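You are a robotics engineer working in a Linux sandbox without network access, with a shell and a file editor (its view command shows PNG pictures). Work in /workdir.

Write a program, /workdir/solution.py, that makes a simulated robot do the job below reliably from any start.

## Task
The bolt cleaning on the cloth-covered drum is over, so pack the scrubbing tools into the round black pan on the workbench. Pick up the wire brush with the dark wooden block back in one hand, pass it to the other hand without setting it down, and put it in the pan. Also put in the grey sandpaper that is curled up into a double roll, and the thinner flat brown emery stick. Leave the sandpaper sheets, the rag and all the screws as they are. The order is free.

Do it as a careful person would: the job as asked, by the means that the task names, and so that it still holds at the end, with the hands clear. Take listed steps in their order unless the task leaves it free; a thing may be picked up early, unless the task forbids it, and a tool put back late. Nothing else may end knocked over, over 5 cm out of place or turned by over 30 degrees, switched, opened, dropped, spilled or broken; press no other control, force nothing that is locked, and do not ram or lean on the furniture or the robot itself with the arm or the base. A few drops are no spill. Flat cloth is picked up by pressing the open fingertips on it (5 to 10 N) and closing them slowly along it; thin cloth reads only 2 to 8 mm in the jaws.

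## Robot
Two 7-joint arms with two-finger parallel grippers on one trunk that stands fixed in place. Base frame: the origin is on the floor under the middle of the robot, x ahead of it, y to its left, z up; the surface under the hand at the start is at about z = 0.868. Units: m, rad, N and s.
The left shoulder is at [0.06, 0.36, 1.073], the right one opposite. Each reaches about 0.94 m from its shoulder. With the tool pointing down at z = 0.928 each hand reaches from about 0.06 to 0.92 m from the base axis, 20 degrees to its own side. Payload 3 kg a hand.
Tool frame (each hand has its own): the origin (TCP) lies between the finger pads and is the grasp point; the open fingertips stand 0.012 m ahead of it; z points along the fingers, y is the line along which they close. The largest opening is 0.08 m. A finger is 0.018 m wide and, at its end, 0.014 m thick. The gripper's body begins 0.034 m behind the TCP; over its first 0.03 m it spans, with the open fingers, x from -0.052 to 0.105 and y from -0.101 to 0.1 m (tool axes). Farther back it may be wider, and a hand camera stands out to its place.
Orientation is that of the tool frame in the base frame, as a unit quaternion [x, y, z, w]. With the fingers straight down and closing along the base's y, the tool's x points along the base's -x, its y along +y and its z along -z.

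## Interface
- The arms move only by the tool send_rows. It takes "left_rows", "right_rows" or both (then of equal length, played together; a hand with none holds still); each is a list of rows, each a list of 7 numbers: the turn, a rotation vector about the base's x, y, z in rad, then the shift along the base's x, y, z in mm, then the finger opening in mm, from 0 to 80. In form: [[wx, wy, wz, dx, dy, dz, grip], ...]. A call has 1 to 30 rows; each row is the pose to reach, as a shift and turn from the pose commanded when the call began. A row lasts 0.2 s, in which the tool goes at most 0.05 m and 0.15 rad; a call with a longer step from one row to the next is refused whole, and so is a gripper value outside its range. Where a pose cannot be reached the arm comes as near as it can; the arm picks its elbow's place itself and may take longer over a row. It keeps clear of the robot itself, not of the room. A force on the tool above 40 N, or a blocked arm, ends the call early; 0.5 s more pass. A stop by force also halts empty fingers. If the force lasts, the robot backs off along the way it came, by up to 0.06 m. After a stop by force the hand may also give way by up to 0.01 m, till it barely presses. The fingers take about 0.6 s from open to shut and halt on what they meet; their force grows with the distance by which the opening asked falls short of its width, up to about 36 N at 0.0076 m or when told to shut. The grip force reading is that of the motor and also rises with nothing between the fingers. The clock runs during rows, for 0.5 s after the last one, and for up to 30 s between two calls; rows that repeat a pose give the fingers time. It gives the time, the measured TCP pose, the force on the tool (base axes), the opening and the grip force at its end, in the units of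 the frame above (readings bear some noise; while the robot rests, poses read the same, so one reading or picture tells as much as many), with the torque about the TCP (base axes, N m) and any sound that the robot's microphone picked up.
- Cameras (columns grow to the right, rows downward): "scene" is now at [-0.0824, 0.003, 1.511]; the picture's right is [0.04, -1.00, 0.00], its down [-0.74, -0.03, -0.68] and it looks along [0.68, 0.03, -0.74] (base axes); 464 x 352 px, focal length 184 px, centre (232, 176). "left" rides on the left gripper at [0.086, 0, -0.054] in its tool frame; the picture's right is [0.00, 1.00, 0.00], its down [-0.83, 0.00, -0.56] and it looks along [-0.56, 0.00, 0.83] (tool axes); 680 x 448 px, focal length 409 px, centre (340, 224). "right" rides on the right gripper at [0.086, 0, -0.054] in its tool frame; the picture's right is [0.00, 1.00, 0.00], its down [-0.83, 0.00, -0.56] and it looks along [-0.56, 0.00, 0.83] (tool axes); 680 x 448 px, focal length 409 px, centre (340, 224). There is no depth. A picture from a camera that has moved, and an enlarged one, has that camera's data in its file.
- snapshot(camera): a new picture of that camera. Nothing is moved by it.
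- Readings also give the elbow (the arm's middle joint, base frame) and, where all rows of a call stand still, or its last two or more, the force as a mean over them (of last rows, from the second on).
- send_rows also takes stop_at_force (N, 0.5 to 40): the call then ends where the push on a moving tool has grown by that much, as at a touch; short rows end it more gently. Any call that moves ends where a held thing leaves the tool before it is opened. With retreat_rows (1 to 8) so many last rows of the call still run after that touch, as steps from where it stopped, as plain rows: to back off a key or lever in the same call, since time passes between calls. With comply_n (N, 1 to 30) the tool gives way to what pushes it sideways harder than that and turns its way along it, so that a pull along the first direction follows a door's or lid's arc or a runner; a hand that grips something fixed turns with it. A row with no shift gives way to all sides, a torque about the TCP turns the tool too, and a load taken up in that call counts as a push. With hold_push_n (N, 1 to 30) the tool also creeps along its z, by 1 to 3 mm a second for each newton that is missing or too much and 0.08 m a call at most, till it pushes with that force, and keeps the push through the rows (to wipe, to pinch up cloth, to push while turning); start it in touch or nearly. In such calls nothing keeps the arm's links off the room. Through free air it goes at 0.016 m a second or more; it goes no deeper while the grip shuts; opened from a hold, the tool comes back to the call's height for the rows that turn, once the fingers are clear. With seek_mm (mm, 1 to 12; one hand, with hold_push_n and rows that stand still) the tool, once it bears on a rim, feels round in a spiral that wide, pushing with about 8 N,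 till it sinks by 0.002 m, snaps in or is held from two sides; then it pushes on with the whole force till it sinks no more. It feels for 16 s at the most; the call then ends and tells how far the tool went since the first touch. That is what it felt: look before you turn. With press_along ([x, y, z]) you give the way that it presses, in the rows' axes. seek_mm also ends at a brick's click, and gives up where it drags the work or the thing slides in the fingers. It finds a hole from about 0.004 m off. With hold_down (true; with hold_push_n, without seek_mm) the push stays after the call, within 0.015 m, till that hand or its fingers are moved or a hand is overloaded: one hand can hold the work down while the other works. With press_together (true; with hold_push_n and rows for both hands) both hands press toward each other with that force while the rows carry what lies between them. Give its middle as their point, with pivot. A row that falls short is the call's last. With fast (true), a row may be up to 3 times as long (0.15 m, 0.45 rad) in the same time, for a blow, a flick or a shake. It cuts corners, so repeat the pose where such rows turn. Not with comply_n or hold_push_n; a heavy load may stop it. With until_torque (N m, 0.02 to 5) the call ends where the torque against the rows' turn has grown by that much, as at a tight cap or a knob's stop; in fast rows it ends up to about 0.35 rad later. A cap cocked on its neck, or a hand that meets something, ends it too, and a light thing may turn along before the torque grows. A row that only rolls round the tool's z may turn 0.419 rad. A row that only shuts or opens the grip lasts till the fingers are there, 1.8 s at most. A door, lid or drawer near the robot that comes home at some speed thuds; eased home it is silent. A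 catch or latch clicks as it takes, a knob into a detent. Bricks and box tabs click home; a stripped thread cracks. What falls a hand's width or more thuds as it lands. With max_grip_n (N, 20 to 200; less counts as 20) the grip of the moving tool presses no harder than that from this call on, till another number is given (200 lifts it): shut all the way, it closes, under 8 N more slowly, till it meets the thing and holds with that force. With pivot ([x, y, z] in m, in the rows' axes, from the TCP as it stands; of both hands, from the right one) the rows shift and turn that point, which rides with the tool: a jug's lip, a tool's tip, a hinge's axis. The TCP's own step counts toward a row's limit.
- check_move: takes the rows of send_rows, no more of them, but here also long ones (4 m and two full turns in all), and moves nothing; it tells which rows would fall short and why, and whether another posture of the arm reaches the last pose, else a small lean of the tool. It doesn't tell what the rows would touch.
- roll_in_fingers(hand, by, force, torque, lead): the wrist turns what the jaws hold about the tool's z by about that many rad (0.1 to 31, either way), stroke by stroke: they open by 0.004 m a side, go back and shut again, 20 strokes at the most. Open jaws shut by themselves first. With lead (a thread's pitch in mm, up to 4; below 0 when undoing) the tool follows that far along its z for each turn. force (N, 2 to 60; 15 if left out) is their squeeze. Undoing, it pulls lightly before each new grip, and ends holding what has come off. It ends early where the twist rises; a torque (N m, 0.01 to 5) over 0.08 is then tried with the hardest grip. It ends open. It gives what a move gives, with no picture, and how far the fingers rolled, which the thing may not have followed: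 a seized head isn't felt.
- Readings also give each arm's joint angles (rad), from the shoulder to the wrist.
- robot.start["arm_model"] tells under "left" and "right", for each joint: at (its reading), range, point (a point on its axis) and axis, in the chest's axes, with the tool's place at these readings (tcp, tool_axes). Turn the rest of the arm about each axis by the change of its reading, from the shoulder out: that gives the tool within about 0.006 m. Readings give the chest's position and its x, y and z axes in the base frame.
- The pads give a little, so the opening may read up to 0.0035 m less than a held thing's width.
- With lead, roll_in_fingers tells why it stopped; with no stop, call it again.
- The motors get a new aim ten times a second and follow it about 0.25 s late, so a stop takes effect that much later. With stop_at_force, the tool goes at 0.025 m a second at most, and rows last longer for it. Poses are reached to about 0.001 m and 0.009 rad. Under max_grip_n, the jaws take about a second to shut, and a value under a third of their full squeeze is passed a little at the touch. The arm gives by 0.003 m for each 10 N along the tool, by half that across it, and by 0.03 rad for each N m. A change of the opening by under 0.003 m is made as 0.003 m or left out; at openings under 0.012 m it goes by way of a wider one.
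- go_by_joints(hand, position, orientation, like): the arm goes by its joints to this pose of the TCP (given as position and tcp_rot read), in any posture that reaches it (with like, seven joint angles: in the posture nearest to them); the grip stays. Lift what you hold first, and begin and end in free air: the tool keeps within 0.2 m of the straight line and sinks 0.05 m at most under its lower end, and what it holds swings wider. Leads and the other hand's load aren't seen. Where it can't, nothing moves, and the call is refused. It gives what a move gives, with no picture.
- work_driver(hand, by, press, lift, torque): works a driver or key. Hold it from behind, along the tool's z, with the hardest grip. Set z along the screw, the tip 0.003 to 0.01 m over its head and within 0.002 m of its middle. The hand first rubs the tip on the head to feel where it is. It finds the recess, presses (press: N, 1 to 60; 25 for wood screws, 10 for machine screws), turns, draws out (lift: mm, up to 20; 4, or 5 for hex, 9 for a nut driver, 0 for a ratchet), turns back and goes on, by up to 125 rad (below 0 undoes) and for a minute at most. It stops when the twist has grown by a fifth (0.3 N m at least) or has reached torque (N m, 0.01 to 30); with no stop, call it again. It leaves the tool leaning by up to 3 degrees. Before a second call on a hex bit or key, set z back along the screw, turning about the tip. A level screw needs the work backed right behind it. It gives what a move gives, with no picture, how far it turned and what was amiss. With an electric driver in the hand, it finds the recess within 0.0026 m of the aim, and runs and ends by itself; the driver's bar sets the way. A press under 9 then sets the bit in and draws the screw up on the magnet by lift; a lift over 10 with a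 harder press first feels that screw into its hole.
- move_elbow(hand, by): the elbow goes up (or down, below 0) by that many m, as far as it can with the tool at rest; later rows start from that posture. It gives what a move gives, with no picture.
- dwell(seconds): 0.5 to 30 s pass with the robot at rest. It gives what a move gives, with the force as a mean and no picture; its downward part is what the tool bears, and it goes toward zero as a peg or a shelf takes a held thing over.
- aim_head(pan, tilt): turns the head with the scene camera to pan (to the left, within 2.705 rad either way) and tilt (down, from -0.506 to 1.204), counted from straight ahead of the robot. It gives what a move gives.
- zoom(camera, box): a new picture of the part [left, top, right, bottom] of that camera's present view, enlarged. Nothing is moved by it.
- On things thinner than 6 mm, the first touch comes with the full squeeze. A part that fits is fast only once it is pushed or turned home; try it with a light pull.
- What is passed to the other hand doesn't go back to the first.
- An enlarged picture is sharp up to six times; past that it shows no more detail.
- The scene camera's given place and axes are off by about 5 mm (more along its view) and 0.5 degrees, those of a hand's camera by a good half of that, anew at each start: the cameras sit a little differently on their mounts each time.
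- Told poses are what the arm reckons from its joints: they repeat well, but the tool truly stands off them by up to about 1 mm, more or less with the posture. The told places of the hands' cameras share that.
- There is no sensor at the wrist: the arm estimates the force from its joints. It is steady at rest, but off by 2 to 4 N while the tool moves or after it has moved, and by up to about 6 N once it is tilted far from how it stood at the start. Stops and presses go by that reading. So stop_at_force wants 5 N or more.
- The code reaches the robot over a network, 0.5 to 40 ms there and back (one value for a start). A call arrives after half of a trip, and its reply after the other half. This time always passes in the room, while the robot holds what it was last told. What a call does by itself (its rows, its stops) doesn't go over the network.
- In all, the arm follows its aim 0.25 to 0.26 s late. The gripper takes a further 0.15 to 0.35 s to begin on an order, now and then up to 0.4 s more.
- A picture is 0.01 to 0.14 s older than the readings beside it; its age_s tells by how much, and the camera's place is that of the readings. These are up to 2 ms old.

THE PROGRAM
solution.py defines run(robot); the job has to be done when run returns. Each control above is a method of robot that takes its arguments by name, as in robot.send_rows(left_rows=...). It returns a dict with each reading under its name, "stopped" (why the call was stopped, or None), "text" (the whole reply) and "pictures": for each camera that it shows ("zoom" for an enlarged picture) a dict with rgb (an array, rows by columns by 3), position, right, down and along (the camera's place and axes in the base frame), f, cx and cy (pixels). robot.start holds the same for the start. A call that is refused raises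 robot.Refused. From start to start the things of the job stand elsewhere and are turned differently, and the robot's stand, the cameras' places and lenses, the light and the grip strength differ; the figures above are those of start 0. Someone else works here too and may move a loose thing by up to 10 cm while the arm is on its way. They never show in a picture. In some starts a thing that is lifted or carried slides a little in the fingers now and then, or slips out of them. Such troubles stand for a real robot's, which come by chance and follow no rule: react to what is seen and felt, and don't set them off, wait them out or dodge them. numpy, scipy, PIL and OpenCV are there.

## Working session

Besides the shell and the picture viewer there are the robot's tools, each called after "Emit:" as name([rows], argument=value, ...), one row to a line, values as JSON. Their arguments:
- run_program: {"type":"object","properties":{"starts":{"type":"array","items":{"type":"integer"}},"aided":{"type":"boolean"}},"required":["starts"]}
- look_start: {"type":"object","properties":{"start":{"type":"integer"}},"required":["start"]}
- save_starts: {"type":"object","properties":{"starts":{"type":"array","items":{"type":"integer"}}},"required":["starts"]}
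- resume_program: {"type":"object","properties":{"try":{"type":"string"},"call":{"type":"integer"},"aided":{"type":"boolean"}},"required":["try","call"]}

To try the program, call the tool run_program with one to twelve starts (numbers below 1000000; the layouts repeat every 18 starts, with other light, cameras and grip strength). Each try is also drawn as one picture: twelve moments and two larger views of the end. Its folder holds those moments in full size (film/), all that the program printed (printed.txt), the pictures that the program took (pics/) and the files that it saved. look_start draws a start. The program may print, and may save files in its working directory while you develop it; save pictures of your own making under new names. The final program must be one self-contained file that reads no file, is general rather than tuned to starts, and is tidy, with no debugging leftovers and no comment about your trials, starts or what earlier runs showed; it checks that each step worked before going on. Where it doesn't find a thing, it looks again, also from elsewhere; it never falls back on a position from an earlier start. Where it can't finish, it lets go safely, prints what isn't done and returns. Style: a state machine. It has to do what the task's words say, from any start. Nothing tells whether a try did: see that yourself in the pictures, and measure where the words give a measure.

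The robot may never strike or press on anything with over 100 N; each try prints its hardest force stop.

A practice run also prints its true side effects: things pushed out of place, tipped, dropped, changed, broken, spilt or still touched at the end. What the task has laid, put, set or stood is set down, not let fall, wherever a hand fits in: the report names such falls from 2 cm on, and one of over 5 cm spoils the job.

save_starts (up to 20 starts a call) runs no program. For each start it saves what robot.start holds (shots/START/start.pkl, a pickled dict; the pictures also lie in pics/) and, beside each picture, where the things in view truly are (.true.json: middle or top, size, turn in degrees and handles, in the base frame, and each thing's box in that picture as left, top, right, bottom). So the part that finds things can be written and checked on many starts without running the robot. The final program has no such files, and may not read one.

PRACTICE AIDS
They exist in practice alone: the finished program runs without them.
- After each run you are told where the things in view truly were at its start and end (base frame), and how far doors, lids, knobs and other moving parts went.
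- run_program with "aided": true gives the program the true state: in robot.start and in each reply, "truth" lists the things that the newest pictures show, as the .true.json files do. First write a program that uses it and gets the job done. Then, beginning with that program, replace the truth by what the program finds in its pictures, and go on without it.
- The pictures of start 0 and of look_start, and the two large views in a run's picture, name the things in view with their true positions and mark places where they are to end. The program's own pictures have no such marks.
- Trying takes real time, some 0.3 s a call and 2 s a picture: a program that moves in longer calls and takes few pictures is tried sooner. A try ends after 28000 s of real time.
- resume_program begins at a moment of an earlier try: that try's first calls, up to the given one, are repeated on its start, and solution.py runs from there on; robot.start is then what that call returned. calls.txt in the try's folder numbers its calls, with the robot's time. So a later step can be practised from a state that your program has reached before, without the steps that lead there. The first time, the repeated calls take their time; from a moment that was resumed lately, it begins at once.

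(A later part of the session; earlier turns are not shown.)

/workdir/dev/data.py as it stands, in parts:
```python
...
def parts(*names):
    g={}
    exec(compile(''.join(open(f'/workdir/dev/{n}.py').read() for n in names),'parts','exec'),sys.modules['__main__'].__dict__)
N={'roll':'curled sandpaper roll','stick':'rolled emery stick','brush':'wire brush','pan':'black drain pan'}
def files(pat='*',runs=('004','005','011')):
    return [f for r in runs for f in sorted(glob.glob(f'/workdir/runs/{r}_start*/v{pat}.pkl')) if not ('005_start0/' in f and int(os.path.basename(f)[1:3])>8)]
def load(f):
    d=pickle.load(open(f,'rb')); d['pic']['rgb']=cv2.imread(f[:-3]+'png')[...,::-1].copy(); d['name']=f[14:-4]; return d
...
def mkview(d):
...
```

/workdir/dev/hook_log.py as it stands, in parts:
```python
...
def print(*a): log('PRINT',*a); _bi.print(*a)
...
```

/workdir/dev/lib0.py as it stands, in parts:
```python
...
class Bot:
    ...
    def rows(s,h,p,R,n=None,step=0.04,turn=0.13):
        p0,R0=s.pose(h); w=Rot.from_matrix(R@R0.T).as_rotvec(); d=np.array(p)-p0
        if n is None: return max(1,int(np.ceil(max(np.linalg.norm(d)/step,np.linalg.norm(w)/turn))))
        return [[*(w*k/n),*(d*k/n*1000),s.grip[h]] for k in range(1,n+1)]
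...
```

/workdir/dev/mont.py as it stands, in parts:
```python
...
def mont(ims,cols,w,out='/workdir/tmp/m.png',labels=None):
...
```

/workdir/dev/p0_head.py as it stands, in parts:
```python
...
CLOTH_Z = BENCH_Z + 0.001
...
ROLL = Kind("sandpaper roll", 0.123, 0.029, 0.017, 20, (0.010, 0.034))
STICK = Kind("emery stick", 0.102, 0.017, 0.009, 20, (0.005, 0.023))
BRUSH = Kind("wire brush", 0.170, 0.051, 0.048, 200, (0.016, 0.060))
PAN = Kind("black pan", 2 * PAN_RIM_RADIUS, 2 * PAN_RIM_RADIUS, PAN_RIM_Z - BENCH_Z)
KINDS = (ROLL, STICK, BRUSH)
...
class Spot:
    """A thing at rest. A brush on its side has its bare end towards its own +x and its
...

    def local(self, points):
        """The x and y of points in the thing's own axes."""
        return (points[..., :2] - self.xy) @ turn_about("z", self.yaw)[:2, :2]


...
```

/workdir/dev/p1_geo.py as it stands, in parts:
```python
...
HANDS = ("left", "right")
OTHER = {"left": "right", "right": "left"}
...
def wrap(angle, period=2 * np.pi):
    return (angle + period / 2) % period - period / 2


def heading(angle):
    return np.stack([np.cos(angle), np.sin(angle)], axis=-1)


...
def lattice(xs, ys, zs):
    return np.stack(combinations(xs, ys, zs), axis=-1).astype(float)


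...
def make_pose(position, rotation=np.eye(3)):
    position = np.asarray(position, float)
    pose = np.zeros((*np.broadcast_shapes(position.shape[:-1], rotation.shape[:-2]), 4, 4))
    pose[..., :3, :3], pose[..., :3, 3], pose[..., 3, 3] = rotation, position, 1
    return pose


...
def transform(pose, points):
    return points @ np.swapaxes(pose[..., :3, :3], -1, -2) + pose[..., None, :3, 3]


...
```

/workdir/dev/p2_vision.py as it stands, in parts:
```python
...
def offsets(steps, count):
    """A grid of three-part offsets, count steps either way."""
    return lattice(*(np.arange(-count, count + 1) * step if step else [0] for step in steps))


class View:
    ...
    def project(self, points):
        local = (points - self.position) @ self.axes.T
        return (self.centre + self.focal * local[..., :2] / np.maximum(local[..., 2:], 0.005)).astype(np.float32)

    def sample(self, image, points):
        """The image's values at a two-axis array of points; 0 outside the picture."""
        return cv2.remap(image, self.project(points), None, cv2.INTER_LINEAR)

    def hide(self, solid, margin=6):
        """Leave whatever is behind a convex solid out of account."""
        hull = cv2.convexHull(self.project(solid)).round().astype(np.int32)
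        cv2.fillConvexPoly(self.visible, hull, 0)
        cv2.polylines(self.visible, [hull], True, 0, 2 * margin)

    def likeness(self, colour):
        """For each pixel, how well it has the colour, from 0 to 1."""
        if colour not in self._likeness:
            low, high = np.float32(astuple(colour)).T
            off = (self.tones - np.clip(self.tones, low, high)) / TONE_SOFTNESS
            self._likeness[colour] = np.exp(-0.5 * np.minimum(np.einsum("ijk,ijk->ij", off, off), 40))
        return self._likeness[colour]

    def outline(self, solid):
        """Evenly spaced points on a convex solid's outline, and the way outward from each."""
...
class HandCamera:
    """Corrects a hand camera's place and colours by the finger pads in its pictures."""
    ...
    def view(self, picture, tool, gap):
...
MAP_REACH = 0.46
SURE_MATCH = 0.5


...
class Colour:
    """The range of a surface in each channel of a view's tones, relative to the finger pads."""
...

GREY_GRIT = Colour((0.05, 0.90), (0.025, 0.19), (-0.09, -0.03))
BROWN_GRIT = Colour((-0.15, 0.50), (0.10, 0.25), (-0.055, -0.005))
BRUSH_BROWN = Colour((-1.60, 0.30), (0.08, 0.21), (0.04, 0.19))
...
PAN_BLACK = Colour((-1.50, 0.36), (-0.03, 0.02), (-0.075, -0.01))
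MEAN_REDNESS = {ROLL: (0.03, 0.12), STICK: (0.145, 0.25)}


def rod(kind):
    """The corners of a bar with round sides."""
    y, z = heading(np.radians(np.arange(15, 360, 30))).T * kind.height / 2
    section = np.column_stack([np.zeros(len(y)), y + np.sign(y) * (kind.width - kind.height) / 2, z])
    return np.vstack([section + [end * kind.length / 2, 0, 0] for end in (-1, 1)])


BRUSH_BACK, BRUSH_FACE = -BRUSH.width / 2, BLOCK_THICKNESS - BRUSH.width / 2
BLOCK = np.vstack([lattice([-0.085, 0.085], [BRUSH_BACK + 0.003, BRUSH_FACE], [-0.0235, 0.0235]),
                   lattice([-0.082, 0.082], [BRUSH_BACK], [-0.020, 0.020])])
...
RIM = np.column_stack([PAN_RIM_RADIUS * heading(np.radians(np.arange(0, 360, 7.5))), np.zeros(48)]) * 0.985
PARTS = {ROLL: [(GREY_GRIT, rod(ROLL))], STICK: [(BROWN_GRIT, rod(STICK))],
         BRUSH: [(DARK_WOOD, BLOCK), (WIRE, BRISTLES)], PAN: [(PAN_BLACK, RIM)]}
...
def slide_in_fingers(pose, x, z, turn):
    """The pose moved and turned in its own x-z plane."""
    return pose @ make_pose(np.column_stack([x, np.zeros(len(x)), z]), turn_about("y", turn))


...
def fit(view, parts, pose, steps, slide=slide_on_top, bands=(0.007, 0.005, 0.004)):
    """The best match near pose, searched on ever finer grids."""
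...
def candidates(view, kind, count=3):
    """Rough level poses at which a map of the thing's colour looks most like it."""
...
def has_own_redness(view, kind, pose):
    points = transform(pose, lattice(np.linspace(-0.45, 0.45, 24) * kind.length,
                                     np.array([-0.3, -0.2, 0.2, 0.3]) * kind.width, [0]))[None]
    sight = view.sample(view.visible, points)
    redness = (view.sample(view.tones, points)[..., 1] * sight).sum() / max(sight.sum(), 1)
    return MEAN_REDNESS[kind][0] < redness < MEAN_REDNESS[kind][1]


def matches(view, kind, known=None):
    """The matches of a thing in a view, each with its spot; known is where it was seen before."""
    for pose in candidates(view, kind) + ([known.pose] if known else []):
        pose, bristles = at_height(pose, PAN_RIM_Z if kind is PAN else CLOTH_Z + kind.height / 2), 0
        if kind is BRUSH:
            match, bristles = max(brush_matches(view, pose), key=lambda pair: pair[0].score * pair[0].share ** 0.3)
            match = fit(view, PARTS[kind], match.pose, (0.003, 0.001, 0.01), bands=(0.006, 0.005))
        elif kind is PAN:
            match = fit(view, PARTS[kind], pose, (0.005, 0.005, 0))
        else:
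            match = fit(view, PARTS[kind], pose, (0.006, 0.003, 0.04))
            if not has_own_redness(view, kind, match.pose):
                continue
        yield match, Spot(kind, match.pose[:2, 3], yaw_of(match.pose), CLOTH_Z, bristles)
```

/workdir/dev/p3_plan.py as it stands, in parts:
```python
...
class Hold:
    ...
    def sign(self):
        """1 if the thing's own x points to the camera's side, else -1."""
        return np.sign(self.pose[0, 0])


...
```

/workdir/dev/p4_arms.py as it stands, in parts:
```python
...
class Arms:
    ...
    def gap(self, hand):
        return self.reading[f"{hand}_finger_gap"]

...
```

View /workdir/tmp/m.png

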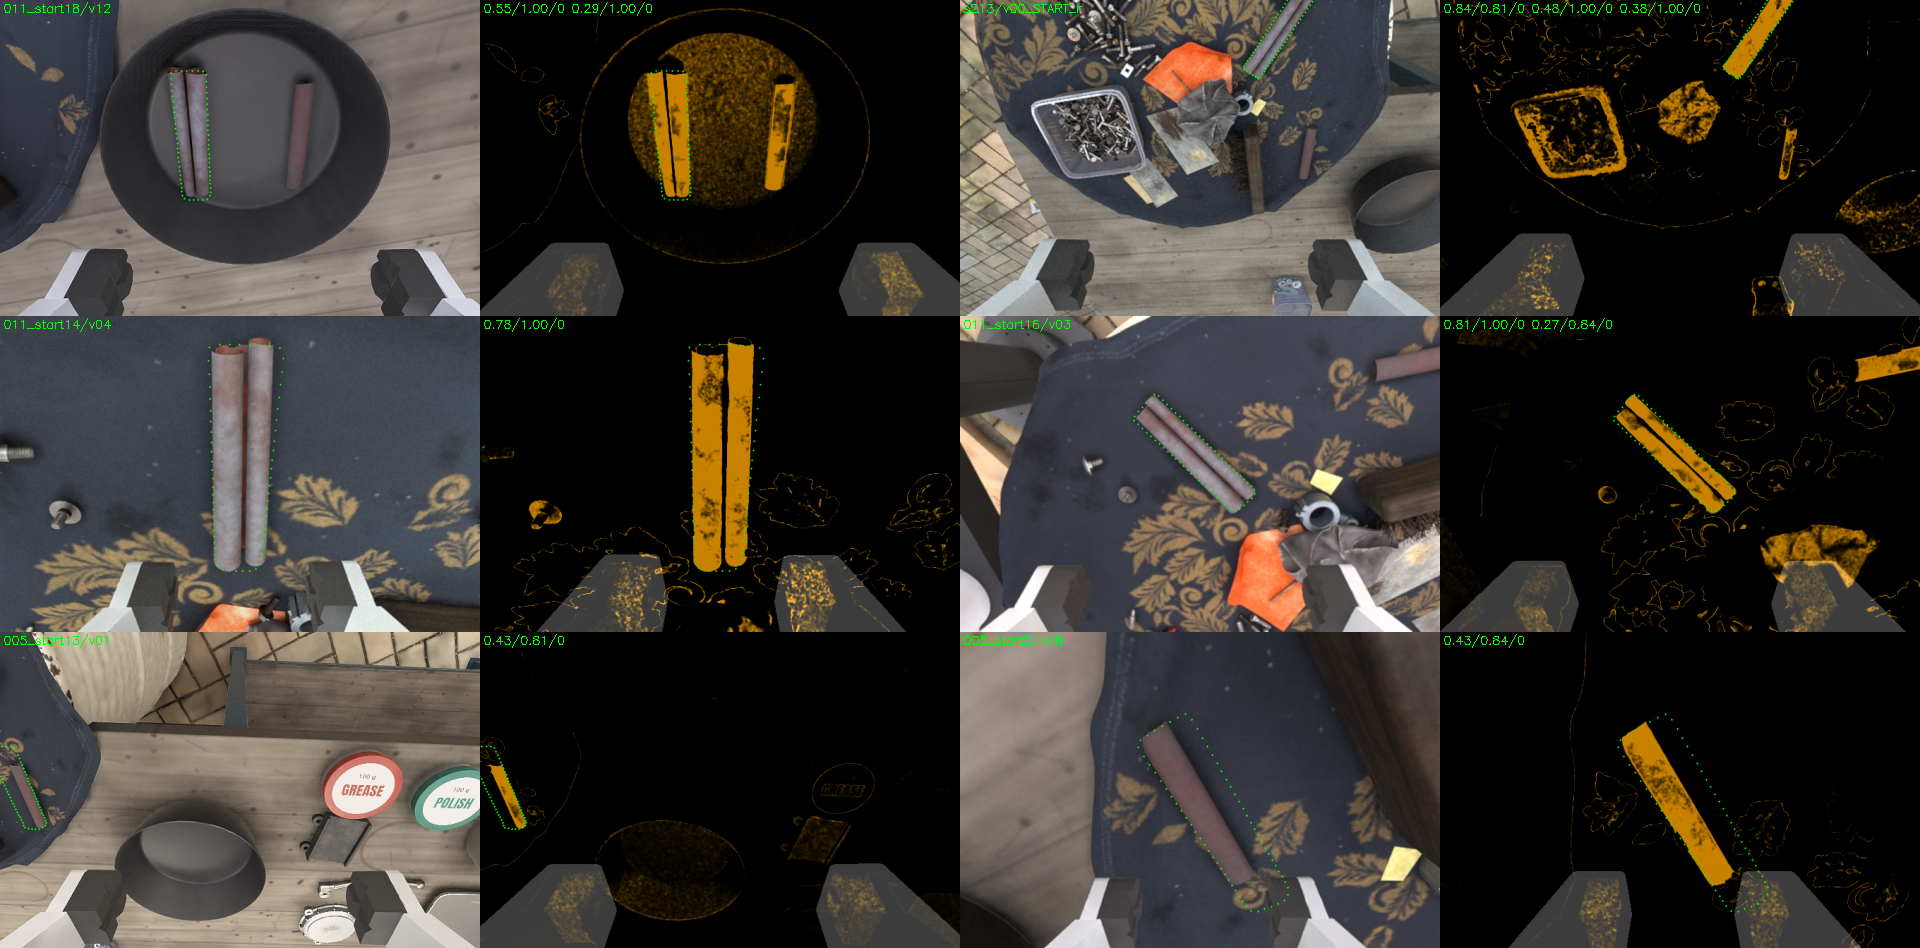

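```bash
cd /workdir && python3 - <<'E'
p='/workdir/dev/p2_vision.py'; s=open(p).read()
a=s.index("def rod(kind)"); b=s.index("BRUSH_BACK, ")
s=s[:a]+'''def rod(length, width, height):
    """The corners of a bar with round sides."""
    y, z = heading(np.radians(np.arange(15, 360, 30))).T * height / 2
    section = np.column_stack([np.zeros(len(y)), y + np.sign(y) * (width - height) / 2, z])
    return np.vstack([section + [end * length / 2, 0, 0] for end in (-1, 1)])


'''+s[b:]
s=s.replace("rod(ROLL)","rod(0.119, 0.026, 0.014)").replace("rod(STICK)","rod(0.100, 0.017, 0.009)")
s=s.replace("(0.05, 0.90), (0.025, 0.19)","(0.00, 0.90), (0.03, 0.19)")
s=s.replace("""    sight = view.sample(view.visible, points)
    redness = (view.sample(view.tones, points)[..., 1] * sight).sum() / max(sight.sum(), 1)""","""    weight = view.sample(view.visible * np.maximum(view.likeness(GREY_GRIT), view.likeness(BROWN_GRIT)), points)
    redness = (view.sample(view.tones, points)[..., 1] * weight).sum() / max(weight.sum(), 1)""")
s=s.replace("fit(view, PARTS[kind], pose, (0.006, 0.003, 0.04))","fit(view, PARTS[kind], pose, (0.006, 0.003, 0.04), bands=(0.007, 0.006, 0.005))")
open(p,'w').write(s)
E
cat > dev/thold.py <<'E'
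import sys; sys.path.insert(0,'/workdir/dev')
from data import *; from mont import mont
parts('p0_head','p1_geo','p2_vision')
np.set_printoptions(precision=2,suppress=True,linewidth=200); rng=np.random.default_rng(0); ims=[];rows=[]
for f in files('*PASS*'):
    d=load(f); v=mkview(d); h=OTHER[d['hand']]; name,hp,b=d['holds'][h]
    tool=make_pose(d['reading'][h+'_position'],Rotation.from_quat(d['reading'][h+'_tcp_rot']).as_matrix())
    P=tool@hp; parts_=[(BRUSH_BROWN,BLOCK*[1,b,1])]
    for k in range(4):
        e=rng.uniform(-1,1,3)*[.03,.012,.5]*(k>0); P0=slide_in_fingers(P,*e[:,None])[0]
        m=max((fit(v,parts_,p0,(0.012,0.006,0.07),slide_in_fingers,(0.01,0.006,0.004)) for p0 in slide_in_fingers(P0,*offsets((0,0,0.4),1).T)),key=lambda m:m.score)
        D=np.linalg.inv(P)@m.pose; t=P[:3,:3].T@(np.array(d['truth'][N['brush']]['centre'])-P[:3,3])
        rows.append([m.score,m.share,*((D[:3,3]-t)[[0,2]]*1000),np.degrees(np.arctan2(D[0,2],D[0,0]))])
        if abs(np.array(rows[-1][2:])).max()>4 or m.score<.5: print(d['name'],k,np.array(rows[-1]),t*1000)
        if k==0:
            im=d['pic']['rgb'][...,::-1].copy()
            for p in v.project(v.outline(transform(m.pose,parts_[0][1]))[0]): cv2.circle(im,tuple(int(round(a)) for a in p),1,(0,255,0),-1)
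            ims.append(im[:360,240:480])
A=np.array(rows); print(A.mean(0),A.std(0),A.min(0),A.max(0)); mont(ims,12,160)
E
python3 dev/thold.py; OMP_NUM_THREADS=1 OPENBLAS_NUM_THREADS=1 python3 dev/tvis.py && python3 dev/tvis_rep.py | head -12; python3 - <<'E'
import pickle,numpy as np
R=pickle.load(open('/workdir/tmp/tvis.pkl','rb')); np.set_printoptions(precision=2,suppress=True)
L=[(round(float(r['vis']),2),r['name'],np.array(max(r['ms'])[:4]) if r['ms'] else None) for r in R if r['k']=='pan' and 'CARRY' in r['name']]
for x in sorted(L,key=lambda x:x[0])[::3]: print(*x)
E
```

```text
005_start4/v14_PASS_r 1 [ 0.89  1.    4.44 -0.42  0.75] [-0.78 -0.91  1.13]
005_start4/v14_PASS_r 3 [ 0.9   1.    4.16 -0.33  0.57] [-0.78 -0.91  1.13]
005_start9/v13_PASS_l 0 [ 0.65  1.    4.84 -0.1  -0.41] [-0.52  0.51 -1.43]
005_start9/v13_PASS_l 1 [ 0.66  1.    4.43  0.21 -0.38] [-0.52  0.51 -1.43]
005_start9/v13_PASS_l 2 [ 0.66  1.    4.13 -0.64 -0.13] [-0.52  0.51 -1.43]
005_start9/v13_PASS_l 3 [ 0.66  1.    4.23  0.05 -0.48] [-0.52  0.51 -1.43]
[ 0.71  1.    0.52  0.17 -0.11] [0.1  0.   1.93 0.88 0.71] [ 0.51  1.   -3.48 -2.7  -2.99] [0.9  1.   4.84 2.88 1.2 ]
== roll 180 time 0.10 score [0.61 0.66 0.72 0.79] err mean [-0.09  0.3  -0.97] sd [2.14 1.3  1.05] max [8.53 3.05 3.2 ]
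 miss 0 []
 low 005_start0/v06_INSPECT_l [ 0.61  1.   -3.12  2.   -0.6   0.    0.77  0.13]
 low 005_start4/v06_INSPECT_l [ 0.63  1.    0.59  0.94 -0.61  0.    0.74  0.04]
 low 004_start12/v10_INSPECT_l [ 0.64  1.    0.59  2.13 -1.47  0.    0.86  0.02]
 low 005_start4/v10_INSPECT_l [ 0.65  1.    0.52  0.58 -0.91  0.    0.74  0.04]
 FP  s222/v00_START_r [   0.5     1.   -429.94   70.71   71.9     0.      0.68   -0.53]
 FP  s213/v00_START_r [   0.48    1.   -329.27  212.98   38.1     0.      0.69   -0.41]
 FP  s211/v00_START_r [   0.47    1.    287.32 -306.72   37.82    0.      0.59   -0.53]
 FP  011_start103/v02_SURVEY_r [   0.45    1.    301.04 -306.81   37.15    0.      0.6    -0.53]
 FP  s238/v00_START_r [   0.45    1.   -351.6   140.23   36.64    0.      0.6    -0.53]
== stick 253 time 0.08 score [0.7  0.84 0.92 0.97] err mean [ 0.04  0.77 -0.06] sd [2.27 1.83 0.55] max [8.61 7.56 1.84]
0.14 005_start9/v05_CARRY_l [  0.26   0.02 -24.09  56.84]
0.19 005_start1/v05_CARRY_l [  0.21   0.02 -58.    -3.95]
0.19 011_start18/v11_CARRY_l [ 0.31  0.05 47.39  5.89]
0.2 005_start6/v05_CARRY_l [ 1.    0.2  -2.26  0.37]
0.22 004_start3/v05_CARRY_l [ 0.75  0.2  -0.27 -4.09]
0.22 011_start102/v11_CARRY_l None
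0.25 005_start13/v09_CARRY_l [0.99 0.22 0.28 2.22]
0.27 011_start14/v06_CARRY_l [  0.36   0.21   0.25 -17.62]
0.28 005_start5/v05_CARRY_l [ 0.67  0.22 -7.89 -2.11]
0.29 005_start13/v05_CARRY_l [  0.36   0.09 -46.44  41.02]
0.3 005_start5/v15_CARRY_l [ 1.    0.3  -0.49 -0.11]
0.3 011_start104/v06_CARRY_l [  0.39   0.27   4.46 -14.34]
0.31 005_start4/v05_CARRY_l [ 0.61  0.24 -8.14  6.02]
0.31 011_start14/v11_CARRY_l [ 0.98  0.24 -0.58 -0.25]
0.32 011_start16/v11_CARRY_l [  0.17   0.24  22.12 -33.51]
0.33 005_start2/v09_CARRY_l [ 1.    0.23 -0.34  1.62]
0.33 011_start103/v06_CARRY_l [ 0.58  0.31  0.14 -7.23]
0.33 011_start15/v11_CARRY_l [ 0.41  0.26 -0.73 -8.85]
0.34 005_start6/v15_CARRY_l [ 1.    0.34  0.48 -1.25]
0.39 005_start1/v15_CARRY_l [ 0.92  0.34  0.48 -0.3 ]
0.42 011_start16/v18_CARRY_l [0.96 0.38 1.16 1.09]
0.47 011_start17/v18_CARRY_l [ 0.98  0.43 -1.54  0.82]
0.48 011_start104/v18_CARRY_l [ 1.    0.46 -0.81 -0.24]
```

View /workdir/tmp/m.png

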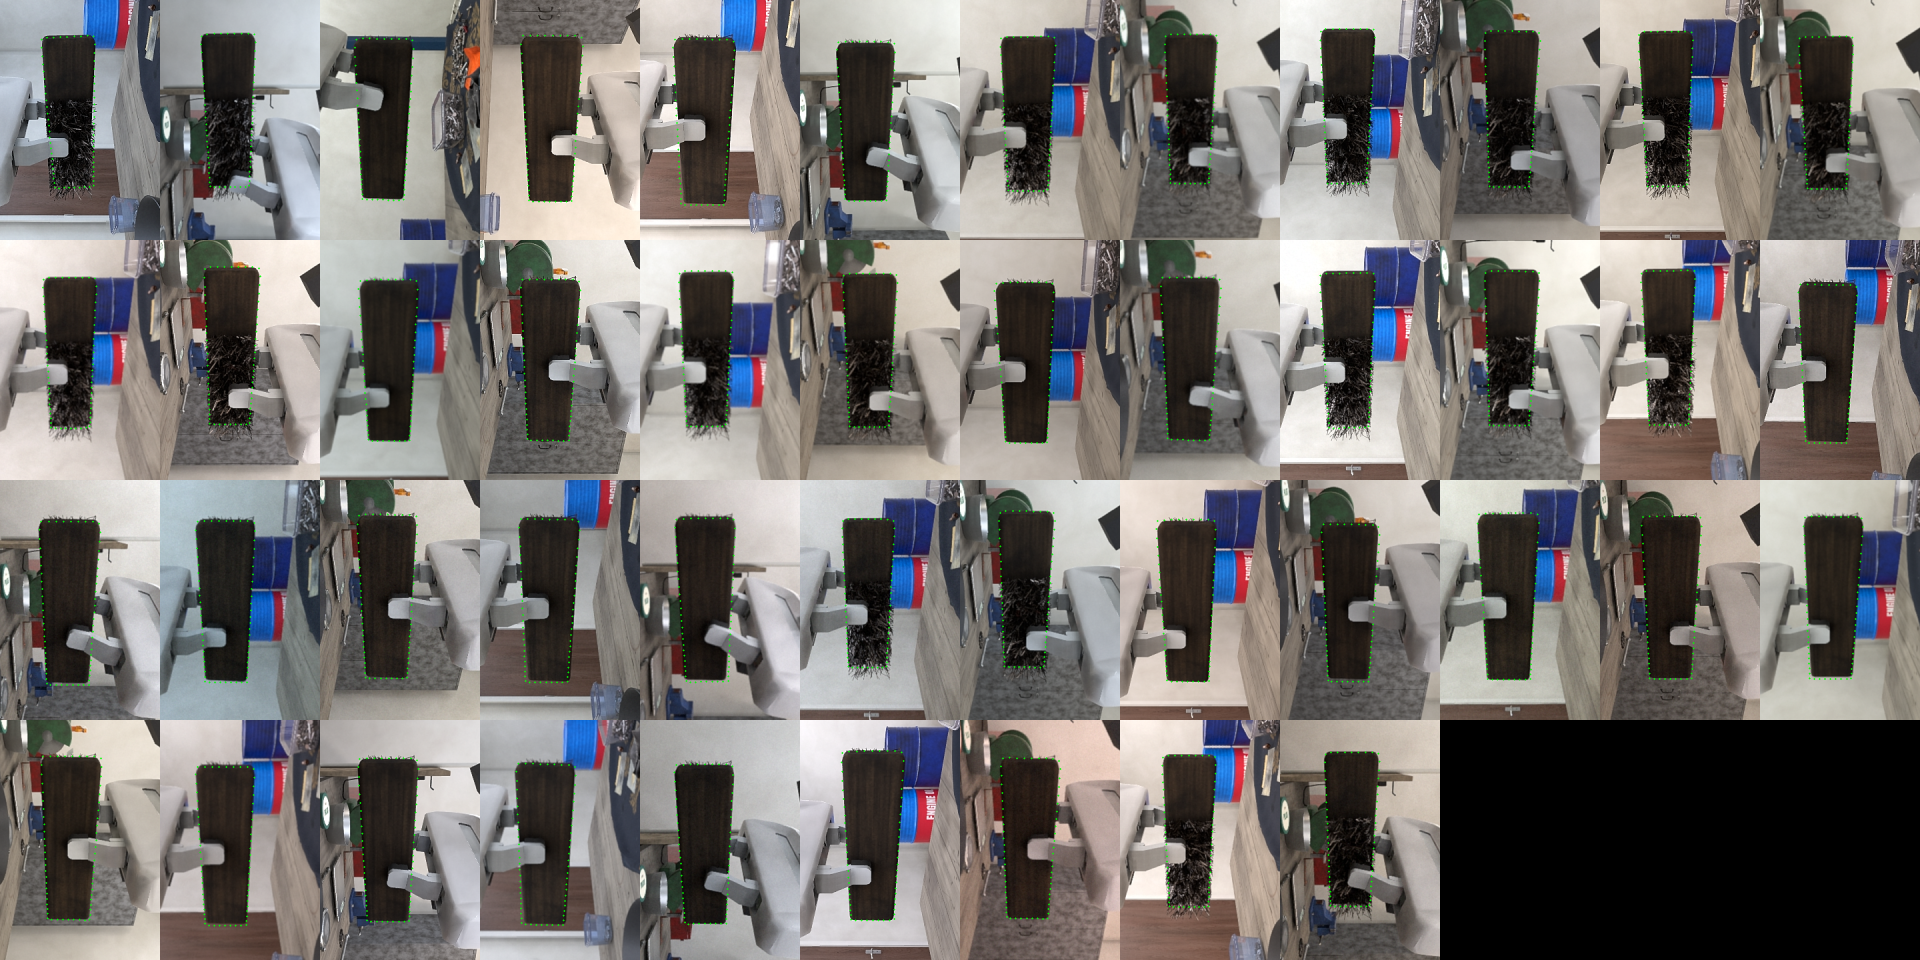

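```bash
cd /workdir && python3 - <<'E'
p='/workdir/dev/p2_vision.py'; s=open(p).read()
s=s.replace("SURE_MATCH = 0.5\n","SURE_MATCH = 0.57\nFAIR_MATCH = 0.45\n")
s=s.replace("MEAN_REDNESS = {","""CLOTH_BLUE = Colour((-0.90, 0.15), (-0.11, -0.05), (-0.20, -0.12))
CLOTH_GOLD = Colour((-0.30, 0.60), (0.05, 0.30), (0.12, 0.60))
BENCH_WOOD = Colour((-0.30, 0.80), (0.03, 0.08), (0.05, 0.10), (0, 0.04))
MEAN_REDNESS = {""")
s=s.replace("""    for pose in candidates(view, kind) + ([known.pose] if known else []):
""","""    starts = candidates(view, kind)
    if known is not None:
        starts.append(known.pose @ make_pose(BLOCK.mean(axis=0) * known.bristles))
    for pose in starts:
""")
s+='''def confidence(match, spot, known):
    """Above 0 for a match that can be believed. Less will do where the thing was seen before."""
    if known is not None and spot.is_near(known, 0.012, 0.15) and match.share > 0.15:
        needed = FAIR_MATCH
    elif match.share > (0.3 if spot.kind is PAN else 0.85):
        needed = SURE_MATCH
    else:
        return -1
    if spot.kind is PAN:
        needed += 0.25 * (1 - match.share)
    elif spot.kind is BRUSH:
        needed += -0.05 if spot.bristles else 0.05
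    return match.score * match.share ** 0.2 if match.score > needed else -1


def held_solids(hold):
    return [solid * [1, hold.bristles or 1, 1] for _, solid in PARTS[hold.kind]]


def clutter(view):
    """A function that tells how far sets of points lie on things other than the cloth or the bench."""
    grounds = (CLOTH_BLUE, CLOTH_GOLD, BENCH_WOOD)
    other = cv2.medianBlur(np.uint8(255 - 255 * np.max([view.likeness(colour) for colour in grounds], axis=0)), 9)
    other = cv2.dilate(other, np.ones((7, 7), np.uint8)) / np.float32(255) * view.visible
    return lambda points: view.sample(other, points).mean(axis=-1)


def ground_change(before, after, xy):
    """How much the pattern on the cloth around xy differs between two views, from 0 to about 1."""
    cells = np.arange(-0.12, 0.12, 0.0015)
    points = lattice(xy[0] + cells, xy[1] + cells, [CLOTH_Z]).reshape(len(cells), -1, 3)
    sight = before.sample(before.visible, points) * after.sample(after.visible, points)
    a, b = (cv2.GaussianBlur(view.sample(view.likeness(CLOTH_GOLD), points) * sight, (0, 0), 1.5)
            for view in (before, after))
    return np.abs(a - b).sum() / (a.sum() + b.sum() + 60)


class Eyes:
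    """Finds the things with the hand cameras."""

    def __init__(self, robot, arms):
        self.robot, self.arms = robot, arms
        self.cameras = {hand: HandCamera(robot.start["pictures"][hand], arms.pose(hand), arms.gap(hand))
                        for hand in HANDS}

    def view(self, hand, picture=None, show_held=False):
        picture = picture or self.robot.snapshot(camera=hand)["pictures"][hand]
        tool, hold = self.arms.pose(hand), self.arms.holds.get(hand)
        view = self.cameras[hand].view(picture, tool, self.arms.gap(hand))
        if hold is not None and not show_held:
            for solid in held_solids(hold):
                view.hide(transform(tool @ hold.pose, solid), margin=14)
        return view

    def find(self, view, known):
        """The spots of the things at rest in a view, by kind."""
        found, held = {}, [hold.kind for hold in self.arms.holds.values()]
        for kind in (PAN, *KINDS):
            best = 0
            for match, spot in matches(view, kind, known.get(kind)) if kind not in held else ():
                belief = confidence(match, spot, known.get(kind))
                if belief > best:
                    best, found[kind] = belief, spot
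        return found

    def measure_hold(self, hold):
        """The hold as it is seen now: the brush from the other hand, a rod from its own."""
        tool = self.arms.pose(hold.hand)
        if hold.kind is BRUSH:
            view, parts = self.view(OTHER[hold.hand]), [(BRUSH_BROWN, held_solids(hold)[0])]
            spread, steps, bands = (0, 0, 0.4), (0.012, 0.006, 0.07), (0.01, 0.006, 0.004)
        else:
            view, parts = self.view(hold.hand, show_held=True), PARTS[hold.kind]
            spread, steps, bands = (0.025, 0, 0), (0.005, 0, 0), (0.006, 0.005, 0.004)
        starts = slide_in_fingers(tool @ hold.pose, *offsets(spread, 1).T)
        match = max((fit(view, parts, pose, steps, slide_in_fingers, bands) for pose in starts),
                    key=lambda match: match.score)
        return replace(hold, pose=np.linalg.inv(tool) @ match.pose) if match.score > FAIR_MATCH else hold


'''
open(p,'w').write(s)
p='/workdir/dev/p0_head.py'; s=open(p).read()
s=s.replace('''    def local(self, points):''','''    def is_near(self, other, distance, angle):
        return np.linalg.norm(self.xy - other.xy) < distance and abs(wrap(self.yaw - other.yaw, np.pi)) < angle

    def local(self, points):''')
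open(p,'w').write(s)
E
cat > dev/thold2.py <<'E'
import sys; sys.path.insert(0,'/workdir/dev')
from data import *; from mont import mont
parts('p0_head','p1_geo','p2_vision')
np.set_printoptions(precision=2,suppress=True,linewidth=200); rng=np.random.default_rng(0); ims=[];rows=[];G=[]
for f in files('*GRASP*'):
    d=load(f); h=d['hand']; name,hp,b=d['holds'][h]; kind=[k for k in KINDS if k.name==name][0]
    if kind is BRUSH: continue
    n=int(os.path.basename(f)[1:3]); d0=load(glob.glob(os.path.dirname(f)+f'/v{n-1:02d}*.pkl')[0]); v0=mkview(d0); t=d0['truth'][N['roll' if kind is ROLL else 'stick']]
    sp=Spot(kind,np.array(t['centre'][:2]),np.radians(t['yaw'])); v0.hide(transform(sp.pose,PARTS[kind][0][1]),10)
    G.append((kind.name[:5],round(float(ground_change(v0,mkview(d),sp.xy)),2)))
    d['holds']={}; v=mkview(d); P=d['tool']@hp
    for k in range(4):
        e=rng.uniform(-1,1,3)*[.03,.0,.0]*(k>0); P0=slide_in_fingers(P,*e[:,None])[0]
        m=max((fit(v,PARTS[kind],p0,(0.005,0,0),slide_in_fingers,(0.006,0.005,0.004)) for p0 in slide_in_fingers(P0,*offsets((0.025,0,0),1).T)),key=lambda m:m.score)
        D=np.linalg.inv(P)@m.pose; t=P[:3,:3].T@(np.array(d['truth'][N['roll' if kind is ROLL else 'stick']]['centre'])-P[:3,3])
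        rows.append([m.score,m.share,*((D[:3,3]-t)[[0,2]]*1000)])
        if abs(np.array(rows[-1][2:])).max()>4 or m.score<.5: print(d['name'],k,np.array(rows[-1]),t*1000)
A=np.array(rows); print(A.mean(0),A.std(0),A.min(0),A.max(0)); print(G)
E
python3 dev/thold2.py
```

```text
011_start101/v05_GRASP_l 0 [  0.39   0.27 -30.36  -0.2 ] [-0.15 -0.19  0.2 ]
011_start101/v05_GRASP_l 1 [  0.4    0.27 -30.01  -0.2 ] [-0.15 -0.19  0.2 ]
011_start101/v05_GRASP_l 2 [ 0.33  0.4  -1.8  -0.2 ] [-0.15 -0.19  0.2 ]
011_start101/v05_GRASP_l 3 [ 0.34  0.4  -2.09 -0.2 ] [-0.15 -0.19  0.2 ]
011_start102/v05_GRASP_l 1 [ 0.59  0.44 28.19 -0.08] [ 0.66 -0.35  0.08]
011_start103/v05_GRASP_l 0 [  0.53   0.27 -28.94  -0.1 ] [ 1.01 -0.38  0.1 ]
011_start103/v05_GRASP_l 1 [  0.51   0.26 -29.35  -0.1 ] [ 1.01 -0.38  0.1 ]
011_start103/v05_GRASP_l 2 [  0.52   0.27 -28.77  -0.1 ] [ 1.01 -0.38  0.1 ]
011_start103/v05_GRASP_l 3 [ 0.41  0.41 -2.95 -0.1 ] [ 1.01 -0.38  0.1 ]
011_start104/v05_GRASP_l 0 [ 0.49  0.41 -0.65  0.  ] [ 0.49  0.39 -0.  ]
011_start104/v05_GRASP_l 1 [ 0.49  0.39 -3.7   0.  ] [ 0.49  0.39 -0.  ]
011_start104/v05_GRASP_l 2 [ 0.5   0.38 -3.56  0.  ] [ 0.49  0.39 -0.  ]
011_start14/v05_GRASP_l 0 [  0.51   0.27 -30.03   0.7 ] [ 0.67  0.17 -0.7 ]
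011_start14/v05_GRASP_l 1 [ 0.43  0.4  -2.63  0.7 ] [ 0.67  0.17 -0.7 ]
011_start14/v05_GRASP_l 2 [ 0.43  0.4  -2.43  0.7 ] [ 0.67  0.17 -0.7 ]
011_start14/v05_GRASP_l 3 [ 0.43  0.39 -3.49  0.7 ] [ 0.67  0.17 -0.7 ]
011_start16/v05_GRASP_l 0 [  0.49   0.34 -27.72  -0.73] [0.93 0.2  0.73]
011_start16/v05_GRASP_l 1 [ 0.43  0.5   1.49 -0.73] [0.93 0.2  0.73]
011_start16/v05_GRASP_l 2 [  0.49   0.34 -27.76  -0.73] [0.93 0.2  0.73]
011_start16/v05_GRASP_l 3 [ 0.42  0.44 19.65 -0.73] [0.93 0.2  0.73]
011_start18/v05_GRASP_l 2 [ 0.5   0.4  -2.36 -0.6 ] [0.55 0.53 0.6 ]
011_start26/v05_GRASP_r 0 [ 0.43  0.41 13.57 -0.44] [ 0.16 -0.06  0.44]
011_start26/v05_GRASP_r 1 [ 0.44  0.48  0.29 -0.44] [ 0.16 -0.06  0.44]
011_start26/v05_GRASP_r 2 [ 0.44  0.48 -0.46 -0.44] [ 0.16 -0.06  0.44]
011_start26/v05_GRASP_r 3 [ 0.44  0.38  5.16 -0.44] [ 0.16 -0.06  0.44]
[ 0.73  0.45 -2.41 -0.1 ] [ 0.23  0.1  10.    0.5 ] [  0.33   0.26 -30.36  -0.87] [ 1.    0.68 28.19  0.74]
[('sandp', 0.04), ('emery', 0.11), ('sandp', 0.04), ('emery', 0.09), ('sandp', 0.05), ('emery', 0.12), ('sandp', 0.03), ('emery', 0.1), ('sandp', 0.09), ('emery', 0.22), ('sandp', 0.01), ('emery', 0.21), ('sandp', 0.02), ('emery', 0.11), ('sandp', 0.02), ('emery', 0.07), ('sandp', 0.03), ('emery', 0.1), ('sandp', 0.05), ('emery', 0.19)]
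```

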